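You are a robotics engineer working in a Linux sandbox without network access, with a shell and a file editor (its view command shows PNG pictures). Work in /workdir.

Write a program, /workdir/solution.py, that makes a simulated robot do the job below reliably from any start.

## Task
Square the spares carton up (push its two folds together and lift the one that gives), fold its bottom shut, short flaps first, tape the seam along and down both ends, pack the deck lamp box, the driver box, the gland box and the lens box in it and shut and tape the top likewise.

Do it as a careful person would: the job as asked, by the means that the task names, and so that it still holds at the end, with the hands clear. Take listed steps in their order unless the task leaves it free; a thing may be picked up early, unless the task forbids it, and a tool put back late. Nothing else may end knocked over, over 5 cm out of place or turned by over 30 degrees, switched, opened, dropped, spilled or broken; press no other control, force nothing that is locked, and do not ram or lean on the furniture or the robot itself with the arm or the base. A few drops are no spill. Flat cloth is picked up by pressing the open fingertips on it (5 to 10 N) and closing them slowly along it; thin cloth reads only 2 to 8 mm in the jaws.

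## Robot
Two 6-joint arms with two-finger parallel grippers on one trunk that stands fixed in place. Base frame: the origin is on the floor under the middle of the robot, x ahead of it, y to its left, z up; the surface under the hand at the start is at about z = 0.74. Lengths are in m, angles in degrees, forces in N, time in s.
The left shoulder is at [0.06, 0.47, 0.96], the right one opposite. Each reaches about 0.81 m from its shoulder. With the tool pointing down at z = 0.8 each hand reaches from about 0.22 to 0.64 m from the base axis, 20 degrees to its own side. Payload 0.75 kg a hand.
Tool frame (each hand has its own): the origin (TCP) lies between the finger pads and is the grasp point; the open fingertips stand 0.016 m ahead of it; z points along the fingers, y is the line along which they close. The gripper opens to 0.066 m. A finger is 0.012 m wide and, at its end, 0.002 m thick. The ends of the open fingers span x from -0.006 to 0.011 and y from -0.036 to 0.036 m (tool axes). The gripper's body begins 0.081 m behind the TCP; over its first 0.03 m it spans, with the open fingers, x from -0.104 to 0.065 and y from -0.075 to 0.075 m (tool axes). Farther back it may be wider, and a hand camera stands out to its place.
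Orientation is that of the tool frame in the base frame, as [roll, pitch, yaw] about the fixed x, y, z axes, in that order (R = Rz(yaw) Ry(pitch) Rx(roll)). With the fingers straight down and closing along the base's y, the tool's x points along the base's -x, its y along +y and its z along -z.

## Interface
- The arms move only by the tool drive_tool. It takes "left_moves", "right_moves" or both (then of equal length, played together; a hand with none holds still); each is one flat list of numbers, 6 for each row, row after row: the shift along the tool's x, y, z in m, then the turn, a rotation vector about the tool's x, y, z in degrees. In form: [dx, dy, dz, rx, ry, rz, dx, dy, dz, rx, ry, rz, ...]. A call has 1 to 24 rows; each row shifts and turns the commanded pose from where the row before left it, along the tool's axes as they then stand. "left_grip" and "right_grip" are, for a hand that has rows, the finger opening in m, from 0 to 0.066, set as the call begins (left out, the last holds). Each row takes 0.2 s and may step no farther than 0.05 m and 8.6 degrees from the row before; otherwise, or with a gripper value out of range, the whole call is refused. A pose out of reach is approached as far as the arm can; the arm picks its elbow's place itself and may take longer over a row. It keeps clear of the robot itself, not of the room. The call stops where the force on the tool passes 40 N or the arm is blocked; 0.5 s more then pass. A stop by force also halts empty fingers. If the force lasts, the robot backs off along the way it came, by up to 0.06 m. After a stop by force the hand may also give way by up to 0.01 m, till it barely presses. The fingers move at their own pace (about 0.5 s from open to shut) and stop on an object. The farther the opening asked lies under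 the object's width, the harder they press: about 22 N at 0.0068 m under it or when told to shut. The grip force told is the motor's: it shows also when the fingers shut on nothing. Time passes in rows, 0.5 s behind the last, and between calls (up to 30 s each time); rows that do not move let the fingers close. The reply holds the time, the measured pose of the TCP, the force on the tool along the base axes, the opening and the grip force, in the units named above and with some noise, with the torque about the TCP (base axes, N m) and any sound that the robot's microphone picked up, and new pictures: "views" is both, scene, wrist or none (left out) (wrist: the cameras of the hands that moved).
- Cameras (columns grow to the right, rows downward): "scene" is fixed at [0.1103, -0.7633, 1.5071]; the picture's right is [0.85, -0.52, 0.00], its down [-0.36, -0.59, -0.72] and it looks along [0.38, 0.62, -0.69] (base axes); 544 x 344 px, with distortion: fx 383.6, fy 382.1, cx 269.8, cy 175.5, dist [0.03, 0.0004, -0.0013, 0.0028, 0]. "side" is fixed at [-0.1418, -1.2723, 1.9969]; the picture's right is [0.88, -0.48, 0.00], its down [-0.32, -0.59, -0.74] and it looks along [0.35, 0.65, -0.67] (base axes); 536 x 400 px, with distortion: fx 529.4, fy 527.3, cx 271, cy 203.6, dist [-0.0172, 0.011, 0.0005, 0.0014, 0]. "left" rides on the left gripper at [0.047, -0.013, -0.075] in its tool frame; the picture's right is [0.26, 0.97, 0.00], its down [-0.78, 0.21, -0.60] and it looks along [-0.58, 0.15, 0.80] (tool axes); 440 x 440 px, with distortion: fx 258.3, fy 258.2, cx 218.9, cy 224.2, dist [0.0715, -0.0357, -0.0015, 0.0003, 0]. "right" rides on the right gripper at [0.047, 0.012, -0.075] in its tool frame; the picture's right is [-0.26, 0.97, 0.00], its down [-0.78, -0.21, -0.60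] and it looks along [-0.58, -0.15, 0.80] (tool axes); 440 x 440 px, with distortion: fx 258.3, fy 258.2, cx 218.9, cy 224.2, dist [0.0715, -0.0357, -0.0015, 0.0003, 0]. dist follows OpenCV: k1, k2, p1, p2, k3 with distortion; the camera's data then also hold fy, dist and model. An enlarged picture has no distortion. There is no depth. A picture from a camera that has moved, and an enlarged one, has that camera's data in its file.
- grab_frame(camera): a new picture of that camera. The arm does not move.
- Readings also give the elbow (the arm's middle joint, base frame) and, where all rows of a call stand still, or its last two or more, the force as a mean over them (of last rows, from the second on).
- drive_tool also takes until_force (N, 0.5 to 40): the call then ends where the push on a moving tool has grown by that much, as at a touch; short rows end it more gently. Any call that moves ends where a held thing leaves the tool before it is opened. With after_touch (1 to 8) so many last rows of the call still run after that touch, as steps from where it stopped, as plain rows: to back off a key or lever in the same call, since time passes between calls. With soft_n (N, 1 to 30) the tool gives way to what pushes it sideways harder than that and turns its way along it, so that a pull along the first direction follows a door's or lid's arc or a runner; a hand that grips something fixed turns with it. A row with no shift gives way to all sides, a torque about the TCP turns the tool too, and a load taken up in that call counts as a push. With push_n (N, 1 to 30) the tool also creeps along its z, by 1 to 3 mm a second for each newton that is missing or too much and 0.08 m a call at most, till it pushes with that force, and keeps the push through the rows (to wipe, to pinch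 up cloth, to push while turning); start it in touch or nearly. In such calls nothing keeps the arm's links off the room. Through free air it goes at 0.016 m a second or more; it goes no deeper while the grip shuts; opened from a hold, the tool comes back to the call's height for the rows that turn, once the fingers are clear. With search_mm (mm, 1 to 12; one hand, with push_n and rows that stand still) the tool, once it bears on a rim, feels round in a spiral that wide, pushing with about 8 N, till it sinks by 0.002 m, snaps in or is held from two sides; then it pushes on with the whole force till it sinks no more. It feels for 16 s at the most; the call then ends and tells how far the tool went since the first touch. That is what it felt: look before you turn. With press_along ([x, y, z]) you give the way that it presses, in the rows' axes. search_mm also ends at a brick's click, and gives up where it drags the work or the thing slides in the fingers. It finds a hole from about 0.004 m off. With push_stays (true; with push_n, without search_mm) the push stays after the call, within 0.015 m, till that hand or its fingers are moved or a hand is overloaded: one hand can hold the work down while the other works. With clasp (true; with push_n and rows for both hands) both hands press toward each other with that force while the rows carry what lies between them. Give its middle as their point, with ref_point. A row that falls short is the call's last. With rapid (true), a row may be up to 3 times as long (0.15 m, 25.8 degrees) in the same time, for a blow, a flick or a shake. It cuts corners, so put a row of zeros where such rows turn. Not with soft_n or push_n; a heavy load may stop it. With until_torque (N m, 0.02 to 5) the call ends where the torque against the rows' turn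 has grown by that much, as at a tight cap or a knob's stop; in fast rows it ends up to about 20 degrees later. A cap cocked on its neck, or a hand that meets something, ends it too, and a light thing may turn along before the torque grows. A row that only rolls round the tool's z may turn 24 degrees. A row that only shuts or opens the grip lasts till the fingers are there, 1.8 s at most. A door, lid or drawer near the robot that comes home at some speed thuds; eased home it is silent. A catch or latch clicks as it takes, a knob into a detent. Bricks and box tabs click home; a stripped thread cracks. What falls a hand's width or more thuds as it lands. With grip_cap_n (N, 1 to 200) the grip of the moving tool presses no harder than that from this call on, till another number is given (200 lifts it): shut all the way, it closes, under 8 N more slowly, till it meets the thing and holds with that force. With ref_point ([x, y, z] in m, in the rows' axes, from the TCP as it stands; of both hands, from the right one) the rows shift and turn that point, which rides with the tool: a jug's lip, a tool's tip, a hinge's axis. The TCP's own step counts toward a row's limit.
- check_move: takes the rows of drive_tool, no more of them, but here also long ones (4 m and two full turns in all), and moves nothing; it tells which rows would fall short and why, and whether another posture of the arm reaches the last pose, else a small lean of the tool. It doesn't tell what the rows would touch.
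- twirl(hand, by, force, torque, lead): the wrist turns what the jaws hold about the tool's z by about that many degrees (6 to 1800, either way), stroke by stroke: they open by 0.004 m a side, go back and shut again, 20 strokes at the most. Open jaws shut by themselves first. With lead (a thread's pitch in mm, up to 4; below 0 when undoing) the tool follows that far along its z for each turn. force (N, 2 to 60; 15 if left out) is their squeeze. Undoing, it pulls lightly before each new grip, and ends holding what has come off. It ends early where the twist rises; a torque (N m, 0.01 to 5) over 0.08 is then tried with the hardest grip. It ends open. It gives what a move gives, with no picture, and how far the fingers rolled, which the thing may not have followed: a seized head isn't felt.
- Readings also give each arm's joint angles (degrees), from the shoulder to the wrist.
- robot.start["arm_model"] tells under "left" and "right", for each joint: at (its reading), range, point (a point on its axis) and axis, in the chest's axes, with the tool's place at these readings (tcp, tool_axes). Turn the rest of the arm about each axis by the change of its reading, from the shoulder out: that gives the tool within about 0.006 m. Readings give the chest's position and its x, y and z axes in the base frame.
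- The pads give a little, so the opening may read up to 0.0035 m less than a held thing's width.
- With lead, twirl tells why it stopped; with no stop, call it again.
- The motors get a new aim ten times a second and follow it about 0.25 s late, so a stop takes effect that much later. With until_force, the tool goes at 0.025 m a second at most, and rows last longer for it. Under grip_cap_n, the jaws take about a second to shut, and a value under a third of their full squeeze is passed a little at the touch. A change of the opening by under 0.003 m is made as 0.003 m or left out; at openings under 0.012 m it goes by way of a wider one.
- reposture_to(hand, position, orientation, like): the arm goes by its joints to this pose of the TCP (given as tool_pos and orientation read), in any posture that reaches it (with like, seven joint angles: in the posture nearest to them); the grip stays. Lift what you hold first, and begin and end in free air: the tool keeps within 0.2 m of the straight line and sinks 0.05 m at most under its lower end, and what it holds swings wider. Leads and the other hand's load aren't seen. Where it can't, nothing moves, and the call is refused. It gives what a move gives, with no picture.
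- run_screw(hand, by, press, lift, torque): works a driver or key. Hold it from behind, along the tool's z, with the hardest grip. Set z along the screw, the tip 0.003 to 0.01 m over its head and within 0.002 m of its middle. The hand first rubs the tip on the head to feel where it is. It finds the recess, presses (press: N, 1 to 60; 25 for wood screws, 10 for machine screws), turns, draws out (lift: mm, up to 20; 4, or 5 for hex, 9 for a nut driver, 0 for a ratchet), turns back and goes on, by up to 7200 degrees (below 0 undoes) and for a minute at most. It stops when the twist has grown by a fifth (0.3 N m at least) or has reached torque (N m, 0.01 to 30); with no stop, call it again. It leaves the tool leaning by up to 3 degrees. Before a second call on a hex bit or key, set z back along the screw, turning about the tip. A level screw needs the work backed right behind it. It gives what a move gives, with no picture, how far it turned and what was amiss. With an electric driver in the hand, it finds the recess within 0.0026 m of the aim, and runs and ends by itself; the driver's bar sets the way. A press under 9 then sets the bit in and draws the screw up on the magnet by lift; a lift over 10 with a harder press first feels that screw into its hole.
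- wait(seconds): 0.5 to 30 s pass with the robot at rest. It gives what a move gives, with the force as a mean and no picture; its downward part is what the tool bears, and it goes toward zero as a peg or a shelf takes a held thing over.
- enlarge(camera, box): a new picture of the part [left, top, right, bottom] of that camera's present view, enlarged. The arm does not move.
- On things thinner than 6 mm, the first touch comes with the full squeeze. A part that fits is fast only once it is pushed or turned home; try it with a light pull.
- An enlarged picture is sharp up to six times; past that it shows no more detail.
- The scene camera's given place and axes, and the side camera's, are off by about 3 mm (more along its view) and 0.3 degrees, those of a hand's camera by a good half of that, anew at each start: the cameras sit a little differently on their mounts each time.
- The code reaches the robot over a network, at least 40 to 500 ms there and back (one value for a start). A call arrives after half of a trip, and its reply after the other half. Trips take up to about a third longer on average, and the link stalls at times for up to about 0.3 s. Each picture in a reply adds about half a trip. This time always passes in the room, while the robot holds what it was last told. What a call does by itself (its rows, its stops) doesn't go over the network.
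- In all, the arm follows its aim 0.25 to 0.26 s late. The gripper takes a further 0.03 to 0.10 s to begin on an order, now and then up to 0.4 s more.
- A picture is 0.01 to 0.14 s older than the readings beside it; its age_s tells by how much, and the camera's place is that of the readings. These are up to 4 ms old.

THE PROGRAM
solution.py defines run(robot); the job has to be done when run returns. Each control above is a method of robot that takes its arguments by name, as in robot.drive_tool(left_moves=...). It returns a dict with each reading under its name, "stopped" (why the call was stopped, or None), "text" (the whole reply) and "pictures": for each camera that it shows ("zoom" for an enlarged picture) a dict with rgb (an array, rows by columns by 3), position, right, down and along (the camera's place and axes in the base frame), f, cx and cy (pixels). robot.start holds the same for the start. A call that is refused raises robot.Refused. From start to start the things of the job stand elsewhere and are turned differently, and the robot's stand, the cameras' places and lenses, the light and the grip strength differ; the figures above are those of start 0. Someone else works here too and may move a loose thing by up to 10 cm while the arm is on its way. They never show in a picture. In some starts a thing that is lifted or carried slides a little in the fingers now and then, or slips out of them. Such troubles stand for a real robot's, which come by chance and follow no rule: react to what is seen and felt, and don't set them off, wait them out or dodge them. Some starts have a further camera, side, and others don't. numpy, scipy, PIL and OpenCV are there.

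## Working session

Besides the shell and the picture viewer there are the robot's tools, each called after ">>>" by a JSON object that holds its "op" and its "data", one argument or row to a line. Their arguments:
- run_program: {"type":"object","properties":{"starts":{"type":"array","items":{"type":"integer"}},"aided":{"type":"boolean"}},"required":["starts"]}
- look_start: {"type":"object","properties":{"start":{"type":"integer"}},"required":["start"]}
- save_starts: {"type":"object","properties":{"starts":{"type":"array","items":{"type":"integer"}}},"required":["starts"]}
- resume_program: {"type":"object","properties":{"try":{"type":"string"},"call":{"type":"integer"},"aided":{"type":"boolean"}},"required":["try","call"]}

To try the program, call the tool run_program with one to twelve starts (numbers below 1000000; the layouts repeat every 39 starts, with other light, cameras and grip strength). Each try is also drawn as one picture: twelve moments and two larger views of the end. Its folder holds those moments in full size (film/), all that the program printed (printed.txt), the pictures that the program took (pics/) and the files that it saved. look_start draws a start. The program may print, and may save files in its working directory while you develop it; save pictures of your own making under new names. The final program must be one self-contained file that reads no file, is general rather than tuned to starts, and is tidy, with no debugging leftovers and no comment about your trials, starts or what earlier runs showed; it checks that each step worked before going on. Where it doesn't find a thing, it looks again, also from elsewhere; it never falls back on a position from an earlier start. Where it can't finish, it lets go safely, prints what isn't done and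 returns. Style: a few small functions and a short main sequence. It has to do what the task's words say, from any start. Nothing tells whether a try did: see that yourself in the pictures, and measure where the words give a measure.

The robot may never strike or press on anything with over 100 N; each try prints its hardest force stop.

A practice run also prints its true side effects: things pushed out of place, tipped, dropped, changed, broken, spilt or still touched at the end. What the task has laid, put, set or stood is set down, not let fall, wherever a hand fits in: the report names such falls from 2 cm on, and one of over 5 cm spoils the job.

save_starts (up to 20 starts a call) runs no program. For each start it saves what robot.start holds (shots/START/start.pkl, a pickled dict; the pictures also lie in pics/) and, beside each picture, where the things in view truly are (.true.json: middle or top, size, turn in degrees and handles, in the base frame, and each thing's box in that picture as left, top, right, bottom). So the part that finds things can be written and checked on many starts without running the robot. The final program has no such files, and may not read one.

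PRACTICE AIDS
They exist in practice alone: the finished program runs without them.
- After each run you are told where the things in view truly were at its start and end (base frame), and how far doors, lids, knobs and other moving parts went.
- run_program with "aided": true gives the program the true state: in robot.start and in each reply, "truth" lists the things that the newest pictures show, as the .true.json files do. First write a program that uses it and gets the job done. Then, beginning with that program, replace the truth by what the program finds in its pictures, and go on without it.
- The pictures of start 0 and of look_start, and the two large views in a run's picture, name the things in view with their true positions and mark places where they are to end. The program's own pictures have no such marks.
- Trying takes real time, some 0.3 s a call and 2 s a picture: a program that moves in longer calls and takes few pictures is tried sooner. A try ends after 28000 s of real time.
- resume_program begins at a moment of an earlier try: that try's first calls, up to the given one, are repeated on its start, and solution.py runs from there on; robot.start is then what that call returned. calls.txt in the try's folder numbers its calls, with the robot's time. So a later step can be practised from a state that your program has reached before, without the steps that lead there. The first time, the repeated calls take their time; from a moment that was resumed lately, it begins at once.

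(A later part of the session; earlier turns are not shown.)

```bash
cd /workdir/dev; wc -l *.py; cat mk.sh; cat core.py
```

```text
   112 aid.py
    99 aid_072.py
   138 base.py
    22 body.py
   113 chk.py
   396 core.py
   377 core_074.py
   395 core_076.py
   396 core_078.py
   396 core_082.py
    88 dbg.py
   287 find.py
   202 find_074.py
   225 find_076.py
   245 find_078.py
   289 find_082.py
    25 fit.py
    12 grid.py
   167 job.py
   121 job_074.py
   140 job_076.py
   148 job_078.py
   163 job_082.py
   167 job_087.py
    67 kin.py
    36 lab.py
    30 lay.py
     6 looks.py
    30 main.py
   442 old_steps.py
   169 sight.py
   165 sight_082.py
   498 steps.py
   343 steps_070.py
   397 steps_072.py
   403 steps_074.py
   433 steps_076.py
   449 steps_078.py
   497 steps_082.py
   500 steps_087.py
   140 survey.py
   141 survey_082.py
    63 things.py
    61 things_078.py
    61 things_082.py
    22 vis.py
  9676 total
#!/bin/bash
cd /workdir; (cat dev/core.py dev/sight.py dev/survey.py dev/things.py dev/find.py dev/steps.py dev/job.py dev/dbg.py dev/aid.py; cat) > solution.py; python3 -m py_compile solution.py
import copy
import itertools
from contextlib import suppress
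from functools import partial

import cv2
import numpy as np
from scipy import ndimage
from scipy.optimize import least_squares
from scipy.spatial.transform import Rotation

HANDS = ("left", "right")
TABLE = 0.74
OPEN = 0.066
TIP = 0.016


class Failed(Exception):
    """A step could not be done."""


# ---------------------------------------------------------------- geometry

def vec(*values):
    return np.array(values, float)


X, Y, Z = np.eye(3)


def sin(angle):
    return np.sin(np.radians(angle))


def cos(angle):
    return np.cos(np.radians(angle))


def wrap(angle, period=360):
    return (angle + period / 2) % period - period / 2


def norm(v):
    return float(np.linalg.norm(v))


def unit(v):
    return v / norm(v)


def heading(angle):
    return vec(cos(angle), sin(angle), 0)


def azimuth(v):
    return float(np.degrees(np.arctan2(v[1], v[0])))


def spin(rotvec):
    """Rotation matrix of a rotation vector in degrees."""
    return cv2.Rodrigues(np.radians(np.asarray(rotvec, float)))[0]


def turn_of(matrix):
    return np.degrees(Rotation.from_matrix(matrix).as_rotvec())


def aim(az, el, roll=0):
    """Tool axes for fingers that point along azimuth az, el below the horizon."""
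    return spin(Z * az) @ spin(Y * (90 + el)) @ spin(Z * roll)


def tips(point, axes):
    """Tool pose that has the middle of the fingertips at the point."""
    return point - TIP * axes[:, 2], axes


def moved(pose, shift):
    return pose[0] + shift, pose[1]


def up(pose, height):
    return moved(pose, Z * height)


def steps_between(a, b, step, turn):
    return int(max(norm(b[0] - a[0]) / step, norm(turn_of(a[1].T @ b[1])) / turn)) + 1


def blend(a, b, count):
    turn = turn_of(a[1].T @ b[1])
    return [(a[0] + (b[0] - a[0]) * i / count, a[1] @ spin(turn * i / count))
            for i in range(1, count + 1)]


# -------------------------------------------------------------- kinematics

SHOULDER = {"left": vec(0.06, 0.47, 0.96), "right": vec(0.06, -0.47, 0.96)}
MIRROR = {"left": -1, "right": 1}
UPPER_ARM, FOREARM, HAND = vec(0.05955, 0, 0.3), 0.3, 0.1997
JOINT_LOW = vec(-175, -104, 2, -175, -105, -175)
JOINT_HIGH = vec(175, 70, 178, 175, 126, 175)
REACH, BODY_EDGE = 0.598, vec(0.18, 0.83)
HAND_CORNERS = np.array(list(itertools.product((-0.025, 0.045), (-0.062, 0.062), (-0.075, -0.05, -0.025))))
SAG = vec(0, 0.205, 0.12, 0.9, 0.4, 0.9)
PLAY = vec(0.17, 0.24, 0.14, 0.18, 0.27, 0.18)
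PLAY_PER_LOAD = vec(0, 0.125, 0.07, 0, 0, 0)


def chain(hand, q):
    """Elbow, wrist and tool positions and the axes of forearm, wrist and tool."""
    side = MIRROR[hand]
    upper = spin(Z * side * q[0]) @ spin(Y * q[1])
    fore = upper @ spin(Y * q[2])
    rolled = fore @ spin(Z * side * q[3])
    tool = rolled @ spin(Y * q[4]) @ spin(Z * side * q[5])
    elbow = SHOULDER[hand] + upper @ UPPER_ARM
    wrist = elbow + fore[:, 2] * FOREARM
    return elbow, wrist, wrist + tool[:, 2] * HAND, fore, rolled, tool


def forward(hand, q):
    parts = chain(hand, q)
    return parts[2], parts[5]


def stretch(hand, pose):
    return norm(pose[0] - pose[1][:, 2] * HAND - SHOULDER[hand])


def postures(hand, pose):
    """The two sets of joint angles that reach a pose, or none."""
    side, upper, span = MIRROR[hand], norm(UPPER_ARM), stretch(hand, pose)
    if not 0.15 < span < REACH:
        return []
    d = pose[0] - pose[1][:, 2] * HAND - SHOULDER[hand]
    crank = np.arctan2(UPPER_ARM[0], UPPER_ARM[2])
    lift = np.arccos((upper ** 2 + span ** 2 - FOREARM ** 2) / (2 * upper * span))
    bend = np.arccos((span ** 2 - upper ** 2 - FOREARM ** 2) / (2 * upper * FOREARM))
    q1, q2, q3 = np.degrees([np.arctan2(d[1], d[0]),
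                             np.arctan2(np.hypot(d[0], d[1]), d[2]) - lift - crank, bend + crank])
    m = (spin(Z * q1) @ spin(Y * (q2 + q3))).T @ pose[1]
    q4, q5, q6 = np.degrees([np.arctan2(m[1, 2], m[0, 2]), np.arccos(np.clip(m[2, 2], -1, 1)),
                             np.arctan2(m[2, 1], -m[2, 0])])
    return [vec(side * q1, q2, q3, side * q4, q5, side * q6),
            vec(side * q1, q2, q3, side * wrap(q4 + 180), -q5, side * wrap(q6 + 180))]


def nearest_posture(hand, pose, last):
    options = [last + wrap(q - last) for q in postures(hand, pose)]
    return min(options, key=lambda q: np.abs(q - last).sum()) if options else None


def leeway(hand, poses, q):
    """Degrees that the joints keep from their ends, and from a flip, along the poses."""
    least = min((q - JOINT_LOW).min(), (JOINT_HIGH - q).min())
    for a, b in zip(poses, poses[1:]):
        for pose in blend(a, b, steps_between(a, b, 0.02, 4)):
            last, q = q, nearest_posture(hand, pose, q)
            if q is None:
                return -360
            least = min(least, (q - JOINT_LOW).min(), (JOINT_HIGH - q).min(), 30 - np.abs(q - last).max())
    return least


def best_posture(hand, poses):
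    """Leeway and joint angles at the first pose from which the others follow best."""
    options = [(leeway(hand, poses, q), q) for q in postures(hand, poses[0])]
    return max(options, default=(-360, None), key=lambda o: min(o[0], 15) - 0.01 * np.abs(o[1][[3, 5]]).sum())


def within_reach(hand, poses):
    """Whether the arm can follow the poses, with its hand clear of the robot's own front edge."""
    corners = np.concatenate([point + HAND_CORNERS @ axes.T for point, axes in poses])
    return (max(stretch(hand, pose) for pose in poses) < REACH - 0.008 and best_posture(hand, poses)[0] > 4
            and np.hypot(*np.maximum(corners[:, ::2] - BODY_EDGE, 0).T).min() > 0.02)


def gravity(hand, q, load):
    """Torque of the arm's weight and its load (kg, place in the tool) about each joint."""
    elbow, wrist, point, fore, rolled, tool = chain(hand, q)
    side, root = MIRROR[hand], SHOULDER[hand]
    masses = [((root + elbow) / 2, 0.8, 2), ((elbow + wrist) / 2, 0.6, 3),
              (wrist + 0.075 * tool[:, 2], 0.9, 6), (point + tool @ load[1], load[0], 6)]
    axes = [(root, Z), (root, fore[:, 1]), (elbow, fore[:, 1]), (wrist, side * fore[:, 2]),
            (wrist, rolled[:, 1]), (wrist, side * tool[:, 2])]
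    return vec(*[sum(9.81 * mass * (axis[1] * (at - on)[0] - axis[0] * (at - on)[1])
                     for at, mass, joints in masses if j < joints) for j, (on, axis) in enumerate(axes)])


# ------------------------------------------------------------------ motion

NO_LOAD = (0.0, vec(0, 0, 0))
HOME = {"left": (vec(0.33, 0.28, 1.0), aim(-40, 80)), "right": (vec(0.33, -0.36, 1.0), aim(20, 80))}


class Arm:
    """Where an arm is meant to be, and the command that gets it there despite sag and friction."""

    def __init__(self, hand, reading):
        self.hand, self.errors, self.casts = hand, np.zeros(12), []
        self.load, self.taken_from = NO_LOAD, None
        self.reset(reading)

    def reset(self, reading):
        """Start anew from the readings; the command is only a guess until the next move by the joints."""
        self.q, self.way, self.sure = joints_in(reading, self.hand) + self.errors[:6], np.zeros(6), False
        self.sent = self.command(self.truly(reading), self.q)

    def truly(self, reading):
        return corrected(self.hand, joints_in(reading, self.hand), self.errors, pose_in(reading, self.hand))

    def command(self, pose, q=None):
        q = nearest_posture(self.hand, pose, self.q) if q is None else q
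        if q is None:
            raise Failed(f"a place is out of the {self.hand} arm's reach")
        self.way = np.clip(self.way + (q - self.q) / 0.06, -1, 1)
        self.goal, self.q = pose, q
        torque = gravity(self.hand, q, self.load)
        lead = self.way * (PLAY + PLAY_PER_LOAD * np.abs(torque)) - SAG * torque
        return moved(forward(self.hand, q + lead - self.errors[:6]), -self.errors[6:9])

    def row_to(self, pose):
        point, axes = self.sent
        self.sent = pose
        return [float(v) for v in (*(axes.T @ (pose[0] - point)), *turn_of(axes.T @ pose[1]))]


def pose_in(reading, hand):
    return (vec(*reading[hand + "_tool_pos"]),
            Rotation.from_euler("xyz", reading[hand + "_orientation"], degrees=True).as_matrix())


def joints_in(reading, hand):
    return np.delete(reading[hand + "_joint angles"], 2)


def corrected(hand, q, errors, pose):
    """Where something on the hand truly is, given the errors of the joints' zeros and of the arm's place."""
    read, true = forward(hand, q), forward(hand, q + errors[:6])
    turn = true[1] @ read[1].T
    return true[0] + errors[6:9] + turn @ (pose[0] - read[0]), turn @ pose[1]


class Rig:
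    """Both arms, moved through poses in the base frame."""

    def __init__(self, robot):
        self.robot, self.reading, self.heard = robot, robot.start, ""
        self.arms = {hand: Arm(hand, robot.start) for hand in HANDS}

    def call(self, name, **arguments):
        self.reading = getattr(self.robot, name)(**arguments)
        self.heard += "".join(line for line in self.reading["text"].splitlines() if "heard" in line)
        return self.reading

    def goal(self, hand):
        return self.arms[hand].goal

    def at(self, hand):
        return self.arms[hand].truly(self.reading)

    def force(self, hand):
        return vec(*self.reading[hand + "_ft_force"])

    def width(self, hand):
        return self.reading[hand + "_width"]

    def holds(self, hand):
        return self.arms[hand].taken_from is not None and self.width(hand) > 0.015

    def release(self, hand, width=OPEN):
        self.arms[hand].load, self.arms[hand].taken_from = NO_LOAD, None
        with suppress(Failed):
            self.grip(**{hand: width})

    def check(self, *hands):
        """Fail if the last call didn't run to its end; the hands then start anew from where they are."""
        if self.reading["stopped"] or "out of reach" in self.reading["text"]:
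            for hand in HANDS if self.reading["stopped"] else hands:
                self.arms[hand].reset(self.reading)
            raise Failed(f"a move was cut short ({self.reading['stopped'] or 'out of reach'})")

    def rows_to(self, commands):
        count = max(steps_between(self.arms[hand].sent, pose, 0.049, 8.5) for hand, pose in commands.items())
        legs = {hand: blend(self.arms[hand].sent, pose, count) for hand, pose in commands.items()}
        return [{hand: self.arms[hand].row_to(leg[i]) for hand, leg in legs.items()} for i in range(count)]

    def play(self, rows, **extra):
        for i in range(0, len(rows), 24):
            self.call("drive_tool", **{hand + "_moves": [v for row in rows[i:i + 24] for v in row[hand]]
                                       for hand in rows[0]}, **extra)
            self.check(*rows[0])

    def move(self, step=0.04, turn=7.5, rest=0, grips=None, squeeze=None, **paths):
        """Take the named hands through their poses together."""
        paths, rows = {hand: path if isinstance(path, list) else [path] for hand, path in paths.items()}, []
        for hand, path in paths.items():
            if leeway(hand, [self.goal(hand)] + path, self.arms[hand].q) == -360:
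                raise Failed(f"a place is out of the {hand} arm's reach")
        for i in range(max(map(len, paths.values()))):
            ends = {hand: path[min(i, len(path) - 1)] for hand, path in paths.items()}
            count = max(steps_between(self.goal(hand), end, step, turn) for hand, end in ends.items())
            for poses in zip(*[blend(self.goal(hand), end, count) for hand, end in ends.items()]):
                rows += self.rows_to({hand: self.arms[hand].command(pose) for hand, pose in zip(ends, poses)})
        self.play(rows + [{hand: [0.0] * 6 for hand in paths}] * rest, **({"grip_cap_n": squeeze} if squeeze else {}),
                  **{hand + "_grip": width for hand, width in (grips or {}).items()})

    def shift(self, step=0.04, **shifts):
        self.move(step=step, **{hand: moved(self.goal(hand), by) for hand, by in shifts.items()})

    def grip(self, squeeze=200, **widths):
        self.move(rest=2 if squeeze == 200 else 6, grips=widths, squeeze=squeeze, **{hand: self.goal(hand) for hand in widths})

    def settle(self, tolerance=0.002, **poses):
        """Take out what the readings still show between the hands and these poses."""
        for _ in range(2):
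            errors = {hand: pose[0] - self.at(hand)[0] for hand, pose in poses.items()}
            errors = {hand: np.clip(e, (-0.015, -0.015, -0.003), 0.015) for hand, e in errors.items() if norm(e) > tolerance}
            if errors:
                self.shift(**errors)

    def strain(self, hand):
        """How hard the hand bears down, by its force or by how far it is held up; 1 is a firm touch."""
        return vec(self.force(hand)[2] / 8, (self.at(hand)[0][2] - self.goal(hand)[0][2]) / 0.005)

    def bear(self, **paths):
        """Take the hands through their poses, as much higher or lower as makes them bear on what is there."""
        self.move(step=0.012, **{hand: up(path[0], 0.009) for hand, path in paths.items()})
        lifts, free = dict.fromkeys(paths, 0.0065), {hand: self.strain(hand) for hand in paths}
        for poses in zip(*paths.values()):
            while True:
                self.move(step=0.02, turn=4, **{hand: up(pose, lifts[hand]) for hand, pose in zip(paths, poses)})
                strains = {hand: (self.strain(hand) - free[hand]).max() for hand in paths}
                light = [hand for hand in paths if strains[hand] < 1 and lifts[hand] > -0.016]
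                lifts = {hand: lift + (-0.0025 if hand in light else 0.0025 * (strains[hand] > 2.2)) for hand, lift in lifts.items()}
                if not light:
                    break

    def push_along(self, **paths):
        """Take the hands through their poses against a resistance, leading them by as much as they lag."""
        leads = {hand: np.zeros(3) for hand in paths}
        for poses in zip(*paths.values()):
            for _ in range(3):
                self.move(step=0.012, turn=4, **{hand: moved(pose, leads[hand]) for hand, pose in zip(paths, poses)})
                lags = {hand: pose[0] - self.at(hand)[0] for hand, pose in zip(paths, poses)}
                for hand, lag in lags.items():
                    lead = leads[hand] + lag / max(1, norm(lag) / 0.008)
                    if norm(lead) < (0.035 if norm(self.force(hand)) < 19 else norm(leads[hand])):
                        leads[hand] = lead
                if max(map(norm, lags.values())) < 0.005:
                    break

    def swing(self, hand, q):
        """Go by the joints to these angles; in halves where the way is too curved."""
        ahead = copy.copy(self.arms[hand])
        ahead.sent = ahead.command(forward(hand, q), q)
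        angles = Rotation.from_matrix(ahead.sent[1]).as_euler("xyz", degrees=True)
        try:
            self.call("reposture_to", hand=hand, position=ahead.sent[0].tolist(),
                      orientation=angles.tolist(), like=np.insert(q, 2, 0).tolist())
        except self.robot.Refused:
            if np.abs(q - self.arms[hand].q).max() < 20:
                raise Failed(f"the {hand} arm can't get to a place") from None
            self.swing(hand, (q + self.arms[hand].q) / 2)
            return self.swing(hand, q)
        ahead.sure, self.arms[hand] = True, ahead
        self.check(hand)

    def reposture(self, hand, *poses):
        """Go by the joints to the first pose, in the posture that suits the others."""
        q = best_posture(hand, poses)[1]
        if q is None:
            raise Failed(f"a place is out of the {hand} arm's reach")
        self.swing(hand, q)

    def travel(self, **paths):
        """Take the hands through free air to their first poses, ready to follow the others."""
        straight = {hand: path[0] for hand, path in paths.items() if self.arms[hand].sure
                    and leeway(hand, [self.goal(hand), *path], self.arms[hand].q) > min(8, best_posture(hand, path)[0] - 1)}
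        for hand in paths:
            if hand not in straight:
                self.reposture(hand, *paths[hand])
        if straight:
            self.move(**straight)

    def go_home(self, *hands):
        for hand in hands:
            self.travel(**{hand: [HOME[hand]]})

    def look(self, hand):
        """A new picture by the open hand, with its camera where it truly is."""
        picture, arm = self.robot.grab_frame(camera=hand)["pictures"][hand], self.arms[hand]
        view = View(picture, hand, joints_in(self.reading, hand), arm.casts)
        view.correct(arm.errors)
        return view
```

```bash
cd /workdir/dev; cat steps.py
```

```text
# ------------------------------------------------------------------- steps

def for_both(path_of):
    return {hand: path_of(hand) for hand in HANDS}


def part(paths, start, end=None):
    return {hand: path[start:end] for hand, path in paths.items()}


def hover(grasp):
    return moved(grasp, 0.03 * Z - 0.08 * grasp[1][:, 2])


def close_in(rig, hand, place, spot, grasp_at, lift):
    """Put the open fingers round a thing, after a look from just above; gives the grasp."""
    grasp = grasp_at(place)
    for _ in range(3):
        rig.travel(**{hand: [hover(grasp), up(grasp, 0.05), grasp, up(grasp, lift)]})
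        open_fingers(rig, hand)
        aimed, place = grasp, spot(rig.look(hand), place)
        grasp = None if place is None else grasp_at(place)
        if grasp is None:
            break
        if steps_between(aimed, grasp, 0.02, 15) == 1:
            rig.move(**{hand: [up(grasp, 0.05), grasp]}, step=0.025)
            rig.settle(**{hand: grasp})
            return grasp
    raise Failed("a thing is no longer where it was seen")


def drag_flat(rig, flat, place):
    """Press on the flat carton and slide it to the place; to turn it too, both hands have to reach it."""
    def path(hand, along, across):
        count = int(max(norm((flat.place - place) / (0.04, 0.04, 7)), 1)) + 2
        return [tips(c.at(along, across, 0.01), aim(c.az - 90 + 62 * MIRROR[hand], 74))
                for c in (flat.toward(place, share) for share in np.linspace(0, 1, count))]

    options = [{hand: path(hand, along, across) for hand, along in points.items()} for points in (
        {"left": 0.05, "right": -0.17}, {"right": -0.06}) for across in (0, 0.04, -0.04, 0.08)]
    paths = next((paths for paths in options if all(within_reach(hand, [up(path[0], 0.1), *path])
                                                    for hand, path in paths.items())), options[4])
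    if "left" not in paths:
        rig.go_home("left")
    rig.travel(**{hand: [up(path[0], 0.1), *path] for hand, path in paths.items()})
    rig.move(**{hand: up(path[0], 0.03) for hand, path in paths.items()})
    rig.bear(**paths)
    rig.shift(**dict.fromkeys(paths, 0.1 * Z))


def fold_hook(flat, angle, ahead, down, lean=28):
    """Right fingertip at the flat carton's free fold, once that is lifted by the angle."""
    across = np.clip(0.318 - flat.at(-0.262, 0, 0)[0], -0.02, 0.035)
    point = flat.at(ahead - 0.112 - 0.15 * cos(angle), across, 0.15 * sin(angle) + 0.002 - down)
    axes = spin(-flat.along * lean) @ aim(flat.az, 88, -45)
    return tips(point + 0.033 * axes[:, 1] * np.sign(axes[:, 1] @ flat.along) + 0.006 * axes[:, 0], axes)


def square_up(rig, flat):
    """The left hand backs one fold; the right pushes the other toward it, lifts it and bends it past square."""
    def backing(el, back=0.0, height=0.0):
        return tips(flat.at(0.111 + back, 0, height), aim(flat.az + 180, el))

    opened = 90 + flat.shear
    low = {"left": backing(72, 0.024), "right": fold_hook(flat, opened, -0.021, 0.002)}
    rig.travel(left=[up(low["left"], 0.1), low["left"]],
               right=[up(low["right"], 0.1), low["right"], fold_hook(flat, 90, 0, 0, 12), fold_hook(flat, 135, 0, 0, 12)])
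    rig.move(**for_both(lambda hand: up(low[hand], 0.03)))
    rig.bear(**for_both(lambda hand: [low[hand]]))
    left, right = (rig.at(hand)[0][2] - low[hand][0][2] + 0.001 for hand in HANDS)

    def hooks(*rows):
        return [up(fold_hook(flat, max(angle, opened), *row), right) for angle, *row in rows]

    rig.move(left=up(low["left"], left), right=up(low["right"], right))
    rig.move(left=backing(72, 0, left), step=0.01, right=hooks(
        (0, 0, 0.002), *[(angle, ahead, 0.002) for angle, ahead in (
            (0, 0.018), (7, 0.018), (15, 0.015), (20, 0.013), (30, 0.01), (40, 0.008), (50, 0.007))]))
    rig.move(left=[backing(el, 0, left + 0.001 * i) for i, el in enumerate((62, 54, 48, 45), 1)], step=0.01,
             right=hooks((60, 0.006, 0.002, 24), (70, 0.005, 0.005, 18), (80, 0.004, 0.01, 12), (88, 0.002, 0.016, 12)))
    rig.move(left=[moved(rig.goal("left"), out * flat.along + rise * Z) for out, rise in ((0.03, 0.01), (0.13, 0.15))])
    rig.move(right=hooks(*[(angle, 0.002, 0.016, 12) for angle in (100, 110, 120, 130, 135)]), step=0.01, rest=15)
    rig.move(right=hooks(*[(angle, 0, 0.008, 12) for angle in (125, 115, 105, 95)],
                         (85, 0, -0.01, 12), (80, 0, -0.06, 12)), step=0.01)


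# For each stance, across and upward: where the hands clasp, and how far the carton reaches from its middle.
CLASP_POINT = ((0, 0.09), (0, 0.128), (-0.02, 0.09), (0, 0.085))
EXTENT = (((-0.127, 0.127), (-0.077, 0.077)), ((-0.077, 0.077), (-0.127, 0.053)),
          ((-0.127, 0.053), (-0.077, 0.077)), ((-0.077, 0.077), (-0.053, 0.053)))


def tumble(rig, carton, place, turn=90):
    """Clasp the end walls, lift the carton, roll it forward by the turn and set it down at the place."""
    offset = vec(*CLASP_POINT[carton.stance]) - (0, MIDDLE_HEIGHT[carton.stance])
    corners = list(itertools.product(*EXTENT[carton.stance]))
    lift, slope, twist = (0.025, 12, 55) if turn else (0, 52, 0)

    def pose(hand, share, gap, lift=0.0, steeper=0):
        c, angle = carton.toward(place, share), turn * share
        roll = np.array([[cos(angle), sin(angle)], [-sin(angle), cos(angle)]])
        across, height = roll @ offset - (0, min(roll[1] @ corner for corner in corners))
        axes = (aim(c.az + 180, slope) if hand == "left"
                else spin(c.along * (angle - twist)) @ aim(c.az if turn else min(c.az, 105), slope + steeper))
        return tips(c.at(END[hand] * gap / 2, across, height + lift), axes)

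    paths = for_both(lambda hand: [
        pose(hand, 0, 0.4, 0.12, 13), pose(hand, 0, 0.29), pose(hand, 0, 0.24), pose(hand, 0, 0.211),
        *[pose(hand, share, 0.211, lift) for share in np.linspace(0, 1, 7)],
        pose(hand, 1, 0.211), pose(hand, 1, 0.29), pose(hand, 1, 0.4, 0.12, 13)])
    rig.travel(**paths)
    rig.move(**part(paths, 1, 3), grips={"left": 0, "right": OPEN})
    rig.move(**part(paths, 3, 4), step=0.007)
    rig.move(**part(paths, 4, 11), step=0.02, turn=5)
    rig.move(**part(paths, 11, 13), step=0.01)
    rig.move(**part(paths, 13))


def slide(rig, carton, place):
    """Pinch both upright short flaps and slide the carton to the place."""
    def pinch(hand, share):
        c = carton.toward(place, share)
        return tips(c.at(END[hand] * 0.121, 0, c.rim + 0.044), spin(-c.across * END[hand] * 12) @ aim(c.az - 90, 90))

    paths = for_both(lambda hand: [up(pinch(hand, 0), 0.07), *[pinch(hand, share) for share in np.linspace(0, 1, 5)],
                                   up(pinch(hand, 1), 0.07)])
    rig.travel(**paths)
    rig.move(**part(paths, 1, 2), grips=for_both(lambda hand: OPEN), step=0.02)
    rig.grip(left=0, right=0)
    rig.move(**part(paths, 2, 6), step=0.015, turn=4)
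    rig.grip(left=OPEN, right=OPEN)
    rig.move(**part(paths, 6))


def on_flap(hinge, inward, angle, radius, off):
    """A point off the outside of a flap that is folded inward by the angle."""
    return hinge + radius * (Z * cos(angle) + inward * sin(angle)) + off * (Z * sin(angle) - inward * cos(angle))


def fold_short_flaps(rig, carton):
    """Bend both short flaps well past flat, so that they stay down when they spring back."""
    def pose(hand, angle, el, radius=0.042, off=0.005):
        inward = -END[hand] * carton.along
        return tips(on_flap(carton.at(END[hand] * 0.112, 0, carton.rim - 0.004), inward, angle, radius, off),
                    aim(azimuth(inward), el, 55))

    paths = for_both(lambda hand: [up(pose(hand, 0, 50, 0.055, 0.035), 0.06), *[pose(hand, *row) for row in (
        (0, 50, 0.055, 0.03), (0, 50, 0.055), (25, 50, 0.052), (50, 55, 0.048), (75, 62, 0.045), (100, 68), (120, 74),
        (135, 82), (148, 88), (110, 74), (85, 72), (80, 72, 0.042, 0.125))]])
    rig.travel(**paths)
    rig.move(**part(paths, 1, 2), grips=for_both(lambda hand: 0))
    rig.move(**part(paths, 2, 8), step=0.01, turn=4)
    rig.push_along(**part(paths, 8, 10))
    rig.call("wait", seconds=10)
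    rig.move(**part(paths, 10, 12), step=0.012, turn=4)
    rig.move(**part(paths, 12))


def fold_long_flap(rig, carton, hand):
    """Fold the long flap on the hand's side flat; it springs back half way.
    The other hand backs the carton: low on its flap while that still stands, else under the rim."""
    def pose(hand, radius, angle, off=0.007):
        hinge = carton.at(0, END[hand] * 0.076, carton.rim)
        return tips(on_flap(hinge, -END[hand] * carton.across, angle, radius, off),
                    aim(carton.az + 150 + angle / 9, 33 + angle / 8, 90) if hand == "left" else aim(carton.az - 35, 55, 90))

    other, angles = HANDS[hand == "left"], dict(zip(HANDS, carton.flaps[2:]))
    first, (radius, backing) = max(angles[hand] - 12, 0), (0.055, 0.032) if angles[other] < 15 else (0.046, -0.011)
    push, back = partial(pose, hand, radius), partial(pose, other, backing, 0)
    paths = {hand: [up(push(first, 0.03), 0.06 * cos(first)), push(first, 0.022),
                    *map(push, np.linspace(first, 96, 9)), push(70), push(45), up(push(30, 0.027), 0.06)],
             other: [up(back(0.03), 0.08), back(0.022), *[back()] * 11, up(back(0.03), 0.08)]}
    rig.travel(**paths)
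    rig.move(**part(paths, 1, 2), grips=for_both(lambda hand: 0))
    rig.push_along(**part(paths, 2, 11))
    rig.call("wait", seconds=8)
    rig.move(**part(paths, 11, 13), step=0.012)
    rig.move(**part(paths, 13))


# ---------------------------------------------------------------- tape gun

GUN_MIDDLE, GUN_MASS, GUN_SQUEEZE, GUN_SAG = vec(0.02, 0, 0), 0.43, 24, 0.012
WALL, LEG = 0.126, 0.046


class Roller:
    """The roller of the held tape gun. Its rows give its place along the seam, its height over the top,
    and how the handle leans ahead and aside."""

    def __init__(self, rig, carton, grasp):
        self.rig, self.carton, self.grasp, self.row = rig, carton, grasp, vec(-0.17, 0.035, -40, 0)

    def pose(self, row):
        c, (along, height, lean, aside) = self.carton, row
        axes = spin(c.along * aside) @ spin(-c.across * lean) @ np.column_stack([-Z, -c.along, -c.across])
        point = c.at(along, GUN_SAG * max(sin(lean), 0), c.rim + 0.002 + height)
        return point + axes @ (self.grasp[0] - ROLLER), axes @ self.grasp[1]

    def path(self, *rows):
        return [self.pose(row) for a, b in zip((self.row, *rows), rows)
                for row in np.linspace(a, b, int(abs(b[2] - a[2]) / 8) + 2)[1:]]

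    def go(self, *rows, step=0.008):
        """Follow the rows; tells whether tape was heard to come off the roll."""
        self.rig.heard = ""
        self.rig.move(right=self.path(*rows), step=step, turn=4.5)
        self.row = vec(*rows[-1])
        return "rip" in self.rig.heard

    def nudge(self, along=0.0, height=0.0):
        return self.go(self.row + (along, height, 0, 0))

    def point(self):
        (point, axes), (at, turn) = self.rig.at("right"), self.grasp
        return point + axes @ turn.T @ (ROLLER - at)

    def place(self):
        """Where the roller is by the readings: along the seam, and over the top."""
        way = self.point() - self.carton.at(0, 0, self.carton.rim + 0.002)
        return way @ self.carton.along, way[2]

    def centre(self):
        """Tilt the gun till the left camera shows the roller in line with the seam."""
        for _ in range(4):
            self.go(self.row)
            off, (at, turn) = off_seam(self.rig.look("left"), self.carton, self.point()), self.grasp
            if abs(off) < 0.005:
                return
            self.grasp = at, spin(-Y * np.degrees(off / (ROLLER - at)[0])) @ turn
        raise Failed("the roller couldn't be lined up with the seam")


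def on_gun(place):
    return vec(*place[:2], GUN_HEIGHT) + spin(Z * place[2]) @ GUN_GRASP[0], spin(Z * place[2]) @ GUN_GRASP[1]


def lifted(grasp):
    """High over the grasp, and no farther out than the arm reaches there."""
    out = (grasp[0] - SHOULDER["right"]) * (1, 1, 0)
    return moved(grasp, 0.3 * Z - unit(out) * max(norm(out) - 0.43, 0))


def take_gun(rig, place, homes):
    """Pick the gun up by its handle; it is to go back to where it was first taken from."""
    grasp = close_in(rig, "right", place, spot_gun, on_gun, 0.15)
    homes.append(grasp)
    rig.grip(right=0, squeeze=GUN_SQUEEZE)
    if not 0.019 < rig.width("right") < 0.027:
        raise Failed("the fingers missed the tape gun's handle")
    arm = rig.arms["right"]
    arm.load, arm.taken_from = (GUN_MASS, GUN_GRASP[1].T @ (GUN_MIDDLE - GUN_GRASP[0])), homes[0]
    rig.move(right=up(grasp, 0.15), step=0.015)
    rig.move(right=lifted(grasp), step=0.025)


def laying_way(nose, az, length, roll, on_edge):
    """Poses that put a hanging gun down, nose first: on a side if it stood on edge, else turned over."""
    rows = (((25, 25), (38, 38), (52, 52), (65, 65)) if on_edge
            else ((18, 50), (30, 50), (42, 50), (52, 50), (66, 35), (78, 15), (90, 0)))
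    way = [(nose + length * (Z * cos(angle) - heading(az) * sin(angle)) + 0.027 * sin(angle) * Z,
            spin(heading(az - 90) * lean) @ aim(az + 180, 90, roll)) for angle, lean in rows]
    return [up(way[0], 0.06), *way]


def fetching_way(middle, axes, home):
    """Poses that grasp a fallen gun by its handle's end, lift it till it hangs, and lay it down at home."""
    ahead, on_edge = azimuth(axes[:, 0]), abs(axes[2, 2]) < 0.7
    nose = vec(*home[0][:2], TABLE) + 0.195 * home[1] @ GUN_GRASP[1][0]
    for aside, el, back, turn, roll, twist in itertools.product(
            (0, 20, -20), (90, 108, 70, 55), (0.03, 0.005), (0, 30), (0, 180), (90, -90) if on_edge else [0]):
        point = middle - back * axes[:, 0] - 0.015 * Z
        grasp = tips(vec(*point[:2], max(point[2], TABLE + 0.006)), spin(heading(ahead) * aside) @ aim(ahead, el, roll))
        way = [up(grasp, 0.12), grasp, up(grasp, 0.1), (vec(*lifted(grasp)[0][:2], TABLE + 0.33), aim(ahead, 90, roll)),
               *laying_way(nose, azimuth(nose - home[0]) + turn, 0.242 + back, roll + twist, on_edge)]
        if within_reach("right", way):
            return way
    raise Failed("the fallen tape gun is out of reach")


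def fetch_gun(rig, home):
    way = fetching_way(*find_handle(rig), home)
    rig.travel(right=way)
    rig.move(right=way[1], step=0.02)
    rig.settle(right=way[1])
    rig.grip(right=0, squeeze=GUN_SQUEEZE)
    for poses, share in ((way[2:3], 0.5), (way[3:6], 1), (way[6:], 0.5)):
        if not 0.018 < rig.width("right") < 0.042:
            raise Failed("the tape gun's handle isn't in the fingers")
        rig.arms["right"].load = (share * GUN_MASS, vec(0, 0, 0))
        with suppress(Failed):
            rig.move(right=poses, step=0.015, turn=5)
    rig.release("right")
    rig.move(right=moved(way[-1], 0.05 * Z - 0.06 * way[-1][1][:, 2]), step=0.02)


def carrying(azimuth, pitch=10):
    """Joint angles that hold the right hand high, its jaws pointing upward by the pitch."""
    return vec(azimuth, -25, 125, 0, -10 - pitch, 0)


def right_the_gun(rig, carton):
    """Point the jaws upward till the drooping gun has sunk square to them, and bring it to the carton."""
    roller, pitch = Roller(rig, carton, GUN_GRASP), 58
    for _ in range(3):
        rig.swing("right", carrying(0, pitch))
        rig.call("wait", seconds=1.5)
        rig.reposture("right", *roller.path(roller.row, (-WALL, -LEG, -65, 6), (0, 0, 0, 0), (WALL, 0, 78, 15)))
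        roller.grasp = see_held_gun(rig, carton)
        droop = np.degrees(np.arcsin(roller.grasp[1][0, 2]))
        if droop < 4:
            return roller
        pitch = min(pitch + droop + 5, 88)
    raise Failed("the tape gun sits askew in the hand")


def return_gun(rig):
    """Lay the gun back, a little short of its place: it droops, and slides ahead as it settles."""
    pose = rig.arms["right"].taken_from
    pose = moved(pose, -0.008 * pose[1] @ GUN_GRASP[1][0])
    rig.swing("right", carrying(rig.arms["right"].q[0] - 10))
    rig.swing("right", carrying(0))
    rig.reposture("right", lifted(pose), up(pose, 0.16), pose)
    rig.move(right=up(pose, 0.16), step=0.03)
    with suppress(Failed):
        rig.move(right=up(pose, 0.002), step=0.01)
        rig.arms["right"].load = NO_LOAD
        rig.move(right=pose)
    rig.release("right")
    rig.move(right=up(pose, 0.15))


def hold_flaps(rig, carton):
    """Press both long flaps flat with the open left fingers, either side of the gap between them."""
    across = FLAP / 2 * (sin(carton.flaps[3]) - sin(carton.flaps[2]))
    path = [tips(carton.at(0.01, share * across, carton.rim + height), aim(carton.az + 180, 45))
            for share, height in ((1, 0.1), (1, 0.065), (1, 0.035), (0, -0.03))]
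    rig.travel(left=path)
    rig.move(left=path[1], grips={"left": OPEN})
    rig.settle(left=path[1])
    rig.move(left=path[2:], step=0.008)
    if not 0.026 < rig.at("left")[0][2] - path[-1][0][2] < 0.046:
        raise Failed("the flaps don't lie flat")


def hold_aside(rig, carton):
    """Move the left hand's hold off the seam, out of the roller's way."""
    def pose(along, across, height):
        return tips(carton.at(along, across, carton.rim + height), aim(carton.az + 118, 38))

    rig.move(left=[up(rig.goal("left"), 0.07), pose(0.07, 0.07, 0.04), pose(0.04, 0.058, 0.02)], grips={"left": 0})
    rig.move(left=pose(0.04, 0.058, -0.03), step=0.01)


def tape_first_end(roller):
    """Push the roller against the near end till the tape takes, roll it up the wall and onto the top."""
    lean = -62 if roller.carton.stance == UPRIGHT else -70
    roller.go((-WALL - 0.02, -LEG, lean, 6), step=0.02)
    stuck = any(roller.nudge(push) for push in (0.019, *[0.003] * 9))
    along, onto = roller.row[0] + 0.003, np.clip(roller.place()[0] + WALL, 0, 0.012) - 0.102
    if not (roller.go((along, -LEG, lean, 6), (along + 0.001, -0.025, -70, 6), (along + 0.002, 0, -70, 6),
                      (-0.112, 0.022, -65, 0), (-0.11, 0.022, 0, 0), (onto, 0.02, 0, 0)) or stuck):
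        raise Failed("the tape didn't take")


def tape_along(roller, to):
    """Bear down on the roller and run it along the seam; should it sink, it has dropped off the edge."""
    for _ in range(8):
        along, height = roller.row[0], roller.place()[1]
        missing = 0.013 - (height - roller.row[1])
        if height < -0.016:
            roller.go((along, 0.02, 0, 0), (along + 0.012, 0.02, 0, 0))
        elif missing > 0.002:
            roller.nudge(height=-min(missing, 0.013))
        else:
            roller.go((to, roller.row[1], 0, 0))
            return
    raise Failed("the roller didn't meet the top")


def tape_second_end(rig, roller):
    """Push the roller against the far end: the gun turns in the jaws, so that it runs down the wall. Then cut."""
    shut = rig.width("right")
    roller.go((0.1, 0.011, 10, 0), (0.108, 0.011, 65, 0), (0.13, 0.005, 78, 8), (0.136, -0.013, 78, 15), (0.106, -0.013, 78, 15))
    while roller.row[0] > 0.07 and rig.width("right") < shut + 0.0034:
        roller.nudge(-0.006)
    roller.grasp, roller.row = (roller.grasp[0], spin(Z * 15) @ roller.grasp[1]), vec(WALL + 0.01, -LEG, 60, 15)
    roller.go((0.16, -0.035, 55, 5), (0.2, -0.035, 35, -5), (0.25, -0.03, 15, -5), (0.19, 0.03, 5, 0), step=0.012)


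def lay_tape(rig, carton):
    roller = right_the_gun(rig, carton)
    hold_flaps(rig, carton)
    roller.centre()
    tape_first_end(roller)
    roller.centre()
    tape_along(roller, -0.05)
    hold_aside(rig, carton)
    tape_along(roller, 0.03)
    tape_along(roller, 0.098)
    tape_second_end(rig, roller)
    return_gun(rig)
    rig.shift(left=0.1 * Z + 0.06 * carton.along)
    return True


# ------------------------------------------------------------------- boxes

PACKING_EL, FLOOR, EASY_SPOT = 65, 0.008, vec(0.42, 0.15)
# In the carton: where each box comes down, where it is slid to, and its place across.
PACKING = {"lens box": (0.028, 0.028, 0.022), "deck lamp box": (-0.028, 0.026, 0.036),
           "gland box": (0.026, 0.026, -0.031), "driver box": (-0.031, -0.031, 0.026)}


def box_grasp(name, place, els=(90, 80, 70, 60, 50), ahead=0.0, height=0.012):
    """The best grasp across the box that the left arm reaches, if any."""
    options = []
    for el, turn in itertools.product(els, range(0, 360, 90 if name == "deck lamp box" else 180)):
        az = place[2] + turn
        grasp = tips(vec(*place[:2], TABLE + height) + ahead * heading(az), aim(az, el))
        if within_reach("left", [hover(grasp), up(grasp, 0.05), grasp]):
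            options.append((abs(wrap(az - azimuth(grasp[0] - SHOULDER["left"]))) / 20 - el, grasp))
    return min(options, key=lambda o: o[0])[1] if options else None


def packing_grasp(name, place):
    return box_grasp(name, place, [PACKING_EL], 0.036 - abs(PACKING[name][2]), BOXES[name][2] - 0.011)


def surely_reached(grasp_at, name, place):
    """Whether the box can be grasped, even if a closer look shows it a little elsewhere."""
    out = azimuth(place - SHOULDER["left"])
    return all(grasp_at(name, place + 0.018 * heading(out + turn)) is not None for turn in (0, 90, 180, 270))


def take_box(rig, name, place, grasp_at, lift):
    grasp = close_in(rig, "left", place, partial(spot_box, name), partial(grasp_at, name), lift)
    rig.grip(left=0)
    if not -0.005 < rig.width("left") - BOXES[name][1] < 0.004:
        raise Failed(f"the fingers missed the {name}")
    rig.arms["left"].taken_from = grasp
    rig.move(left=up(grasp, lift))
    return grasp


def set_box_down(rig, pose):
    rig.travel(left=[up(pose, 0.08), pose])
    rig.move(left=[up(pose, 0.015), up(pose, 0.001)], step=0.015)
    rig.release("left")
    rig.move(left=up(pose, 0.1))


def drag_box(rig, name, place):
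    """Press on a box that the left hand can't get round, and slide it toward a spot where it can."""
    way = vec(*(EASY_SPOT - place[:2]), 0)
    start = vec(*place[:2], TABLE + BOXES[name][2]) - 0.005 * unit(way)
    points = [start + share * way * min(1, 0.14 / norm(way)) for share in (0, 0.5, 1)]
    for el, hand, inward in itertools.product((70, 60, 50, 44, 38), HANDS, (False, True)):
        path = [tips(point, aim(190 if inward else azimuth(point - SHOULDER[hand]), el)) for point in points]
        path = [up(path[0], 0.08), up(path[0], 0.012), *[up(pose, -0.009) for pose in path], up(path[-1], 0.09)]
        if within_reach(hand, path):
            rig.travel(**{hand: path})
            rig.move(**{hand: path[1:5]}, step=0.012, grips={hand: 0.018})
            rig.move(**{hand: path[5]})
            return rig.go_home("right")
    raise Failed(f"the {name} is out of reach")


def park(rig, name, boxes, places):
    """Stand the box out of the carton's way, by the left arm; gives its new place."""
    if not surely_reached(box_grasp, name, boxes[name]):
        return drag_box(rig, name, boxes[name])
    grasp = take_box(rig, name, boxes[name], box_grasp, 0.08)
    x = max(places.parking, key=lambda x: min([0.08] + [norm((x, PARKING_Y) - place[:2])
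                                                        for other, place in boxes.items() if other != name]))
    el = np.degrees(np.arcsin(min(-grasp[1][2, 2], 1)))
    set_box_down(rig, tips(vec(x, PARKING_Y, TABLE + 0.012), aim(-90, el)))
    return vec(x, PARKING_Y, 90)


def pack(rig, name, place, carton):
    """Set the box down in the carton, clear of where the short flaps will be bent in."""
    first, last, across = PACKING[name]
    side, height = np.sign(across), max(FLOOR + BOXES[name][2] - 0.011, 0.028)

    def pose(along, lift):
        return tips(carton.at(along, side * 0.036, height + lift), aim(carton.az - 90 * side, PACKING_EL))

    way = [pose(first, 0.19), pose(first, 0.02), pose(first, 0.003), pose(last, 0.002)]
    take_box(rig, name, place, packing_grasp, 0.2)
    rig.travel(left=way)
    rig.move(left=way[1], step=0.025)
    rig.move(left=way[2:], step=0.01)
    rig.release("left", BOXES[name][1] + 0.008)
    rig.move(left=pose(last, 0.18), step=0.025)
    return True
```

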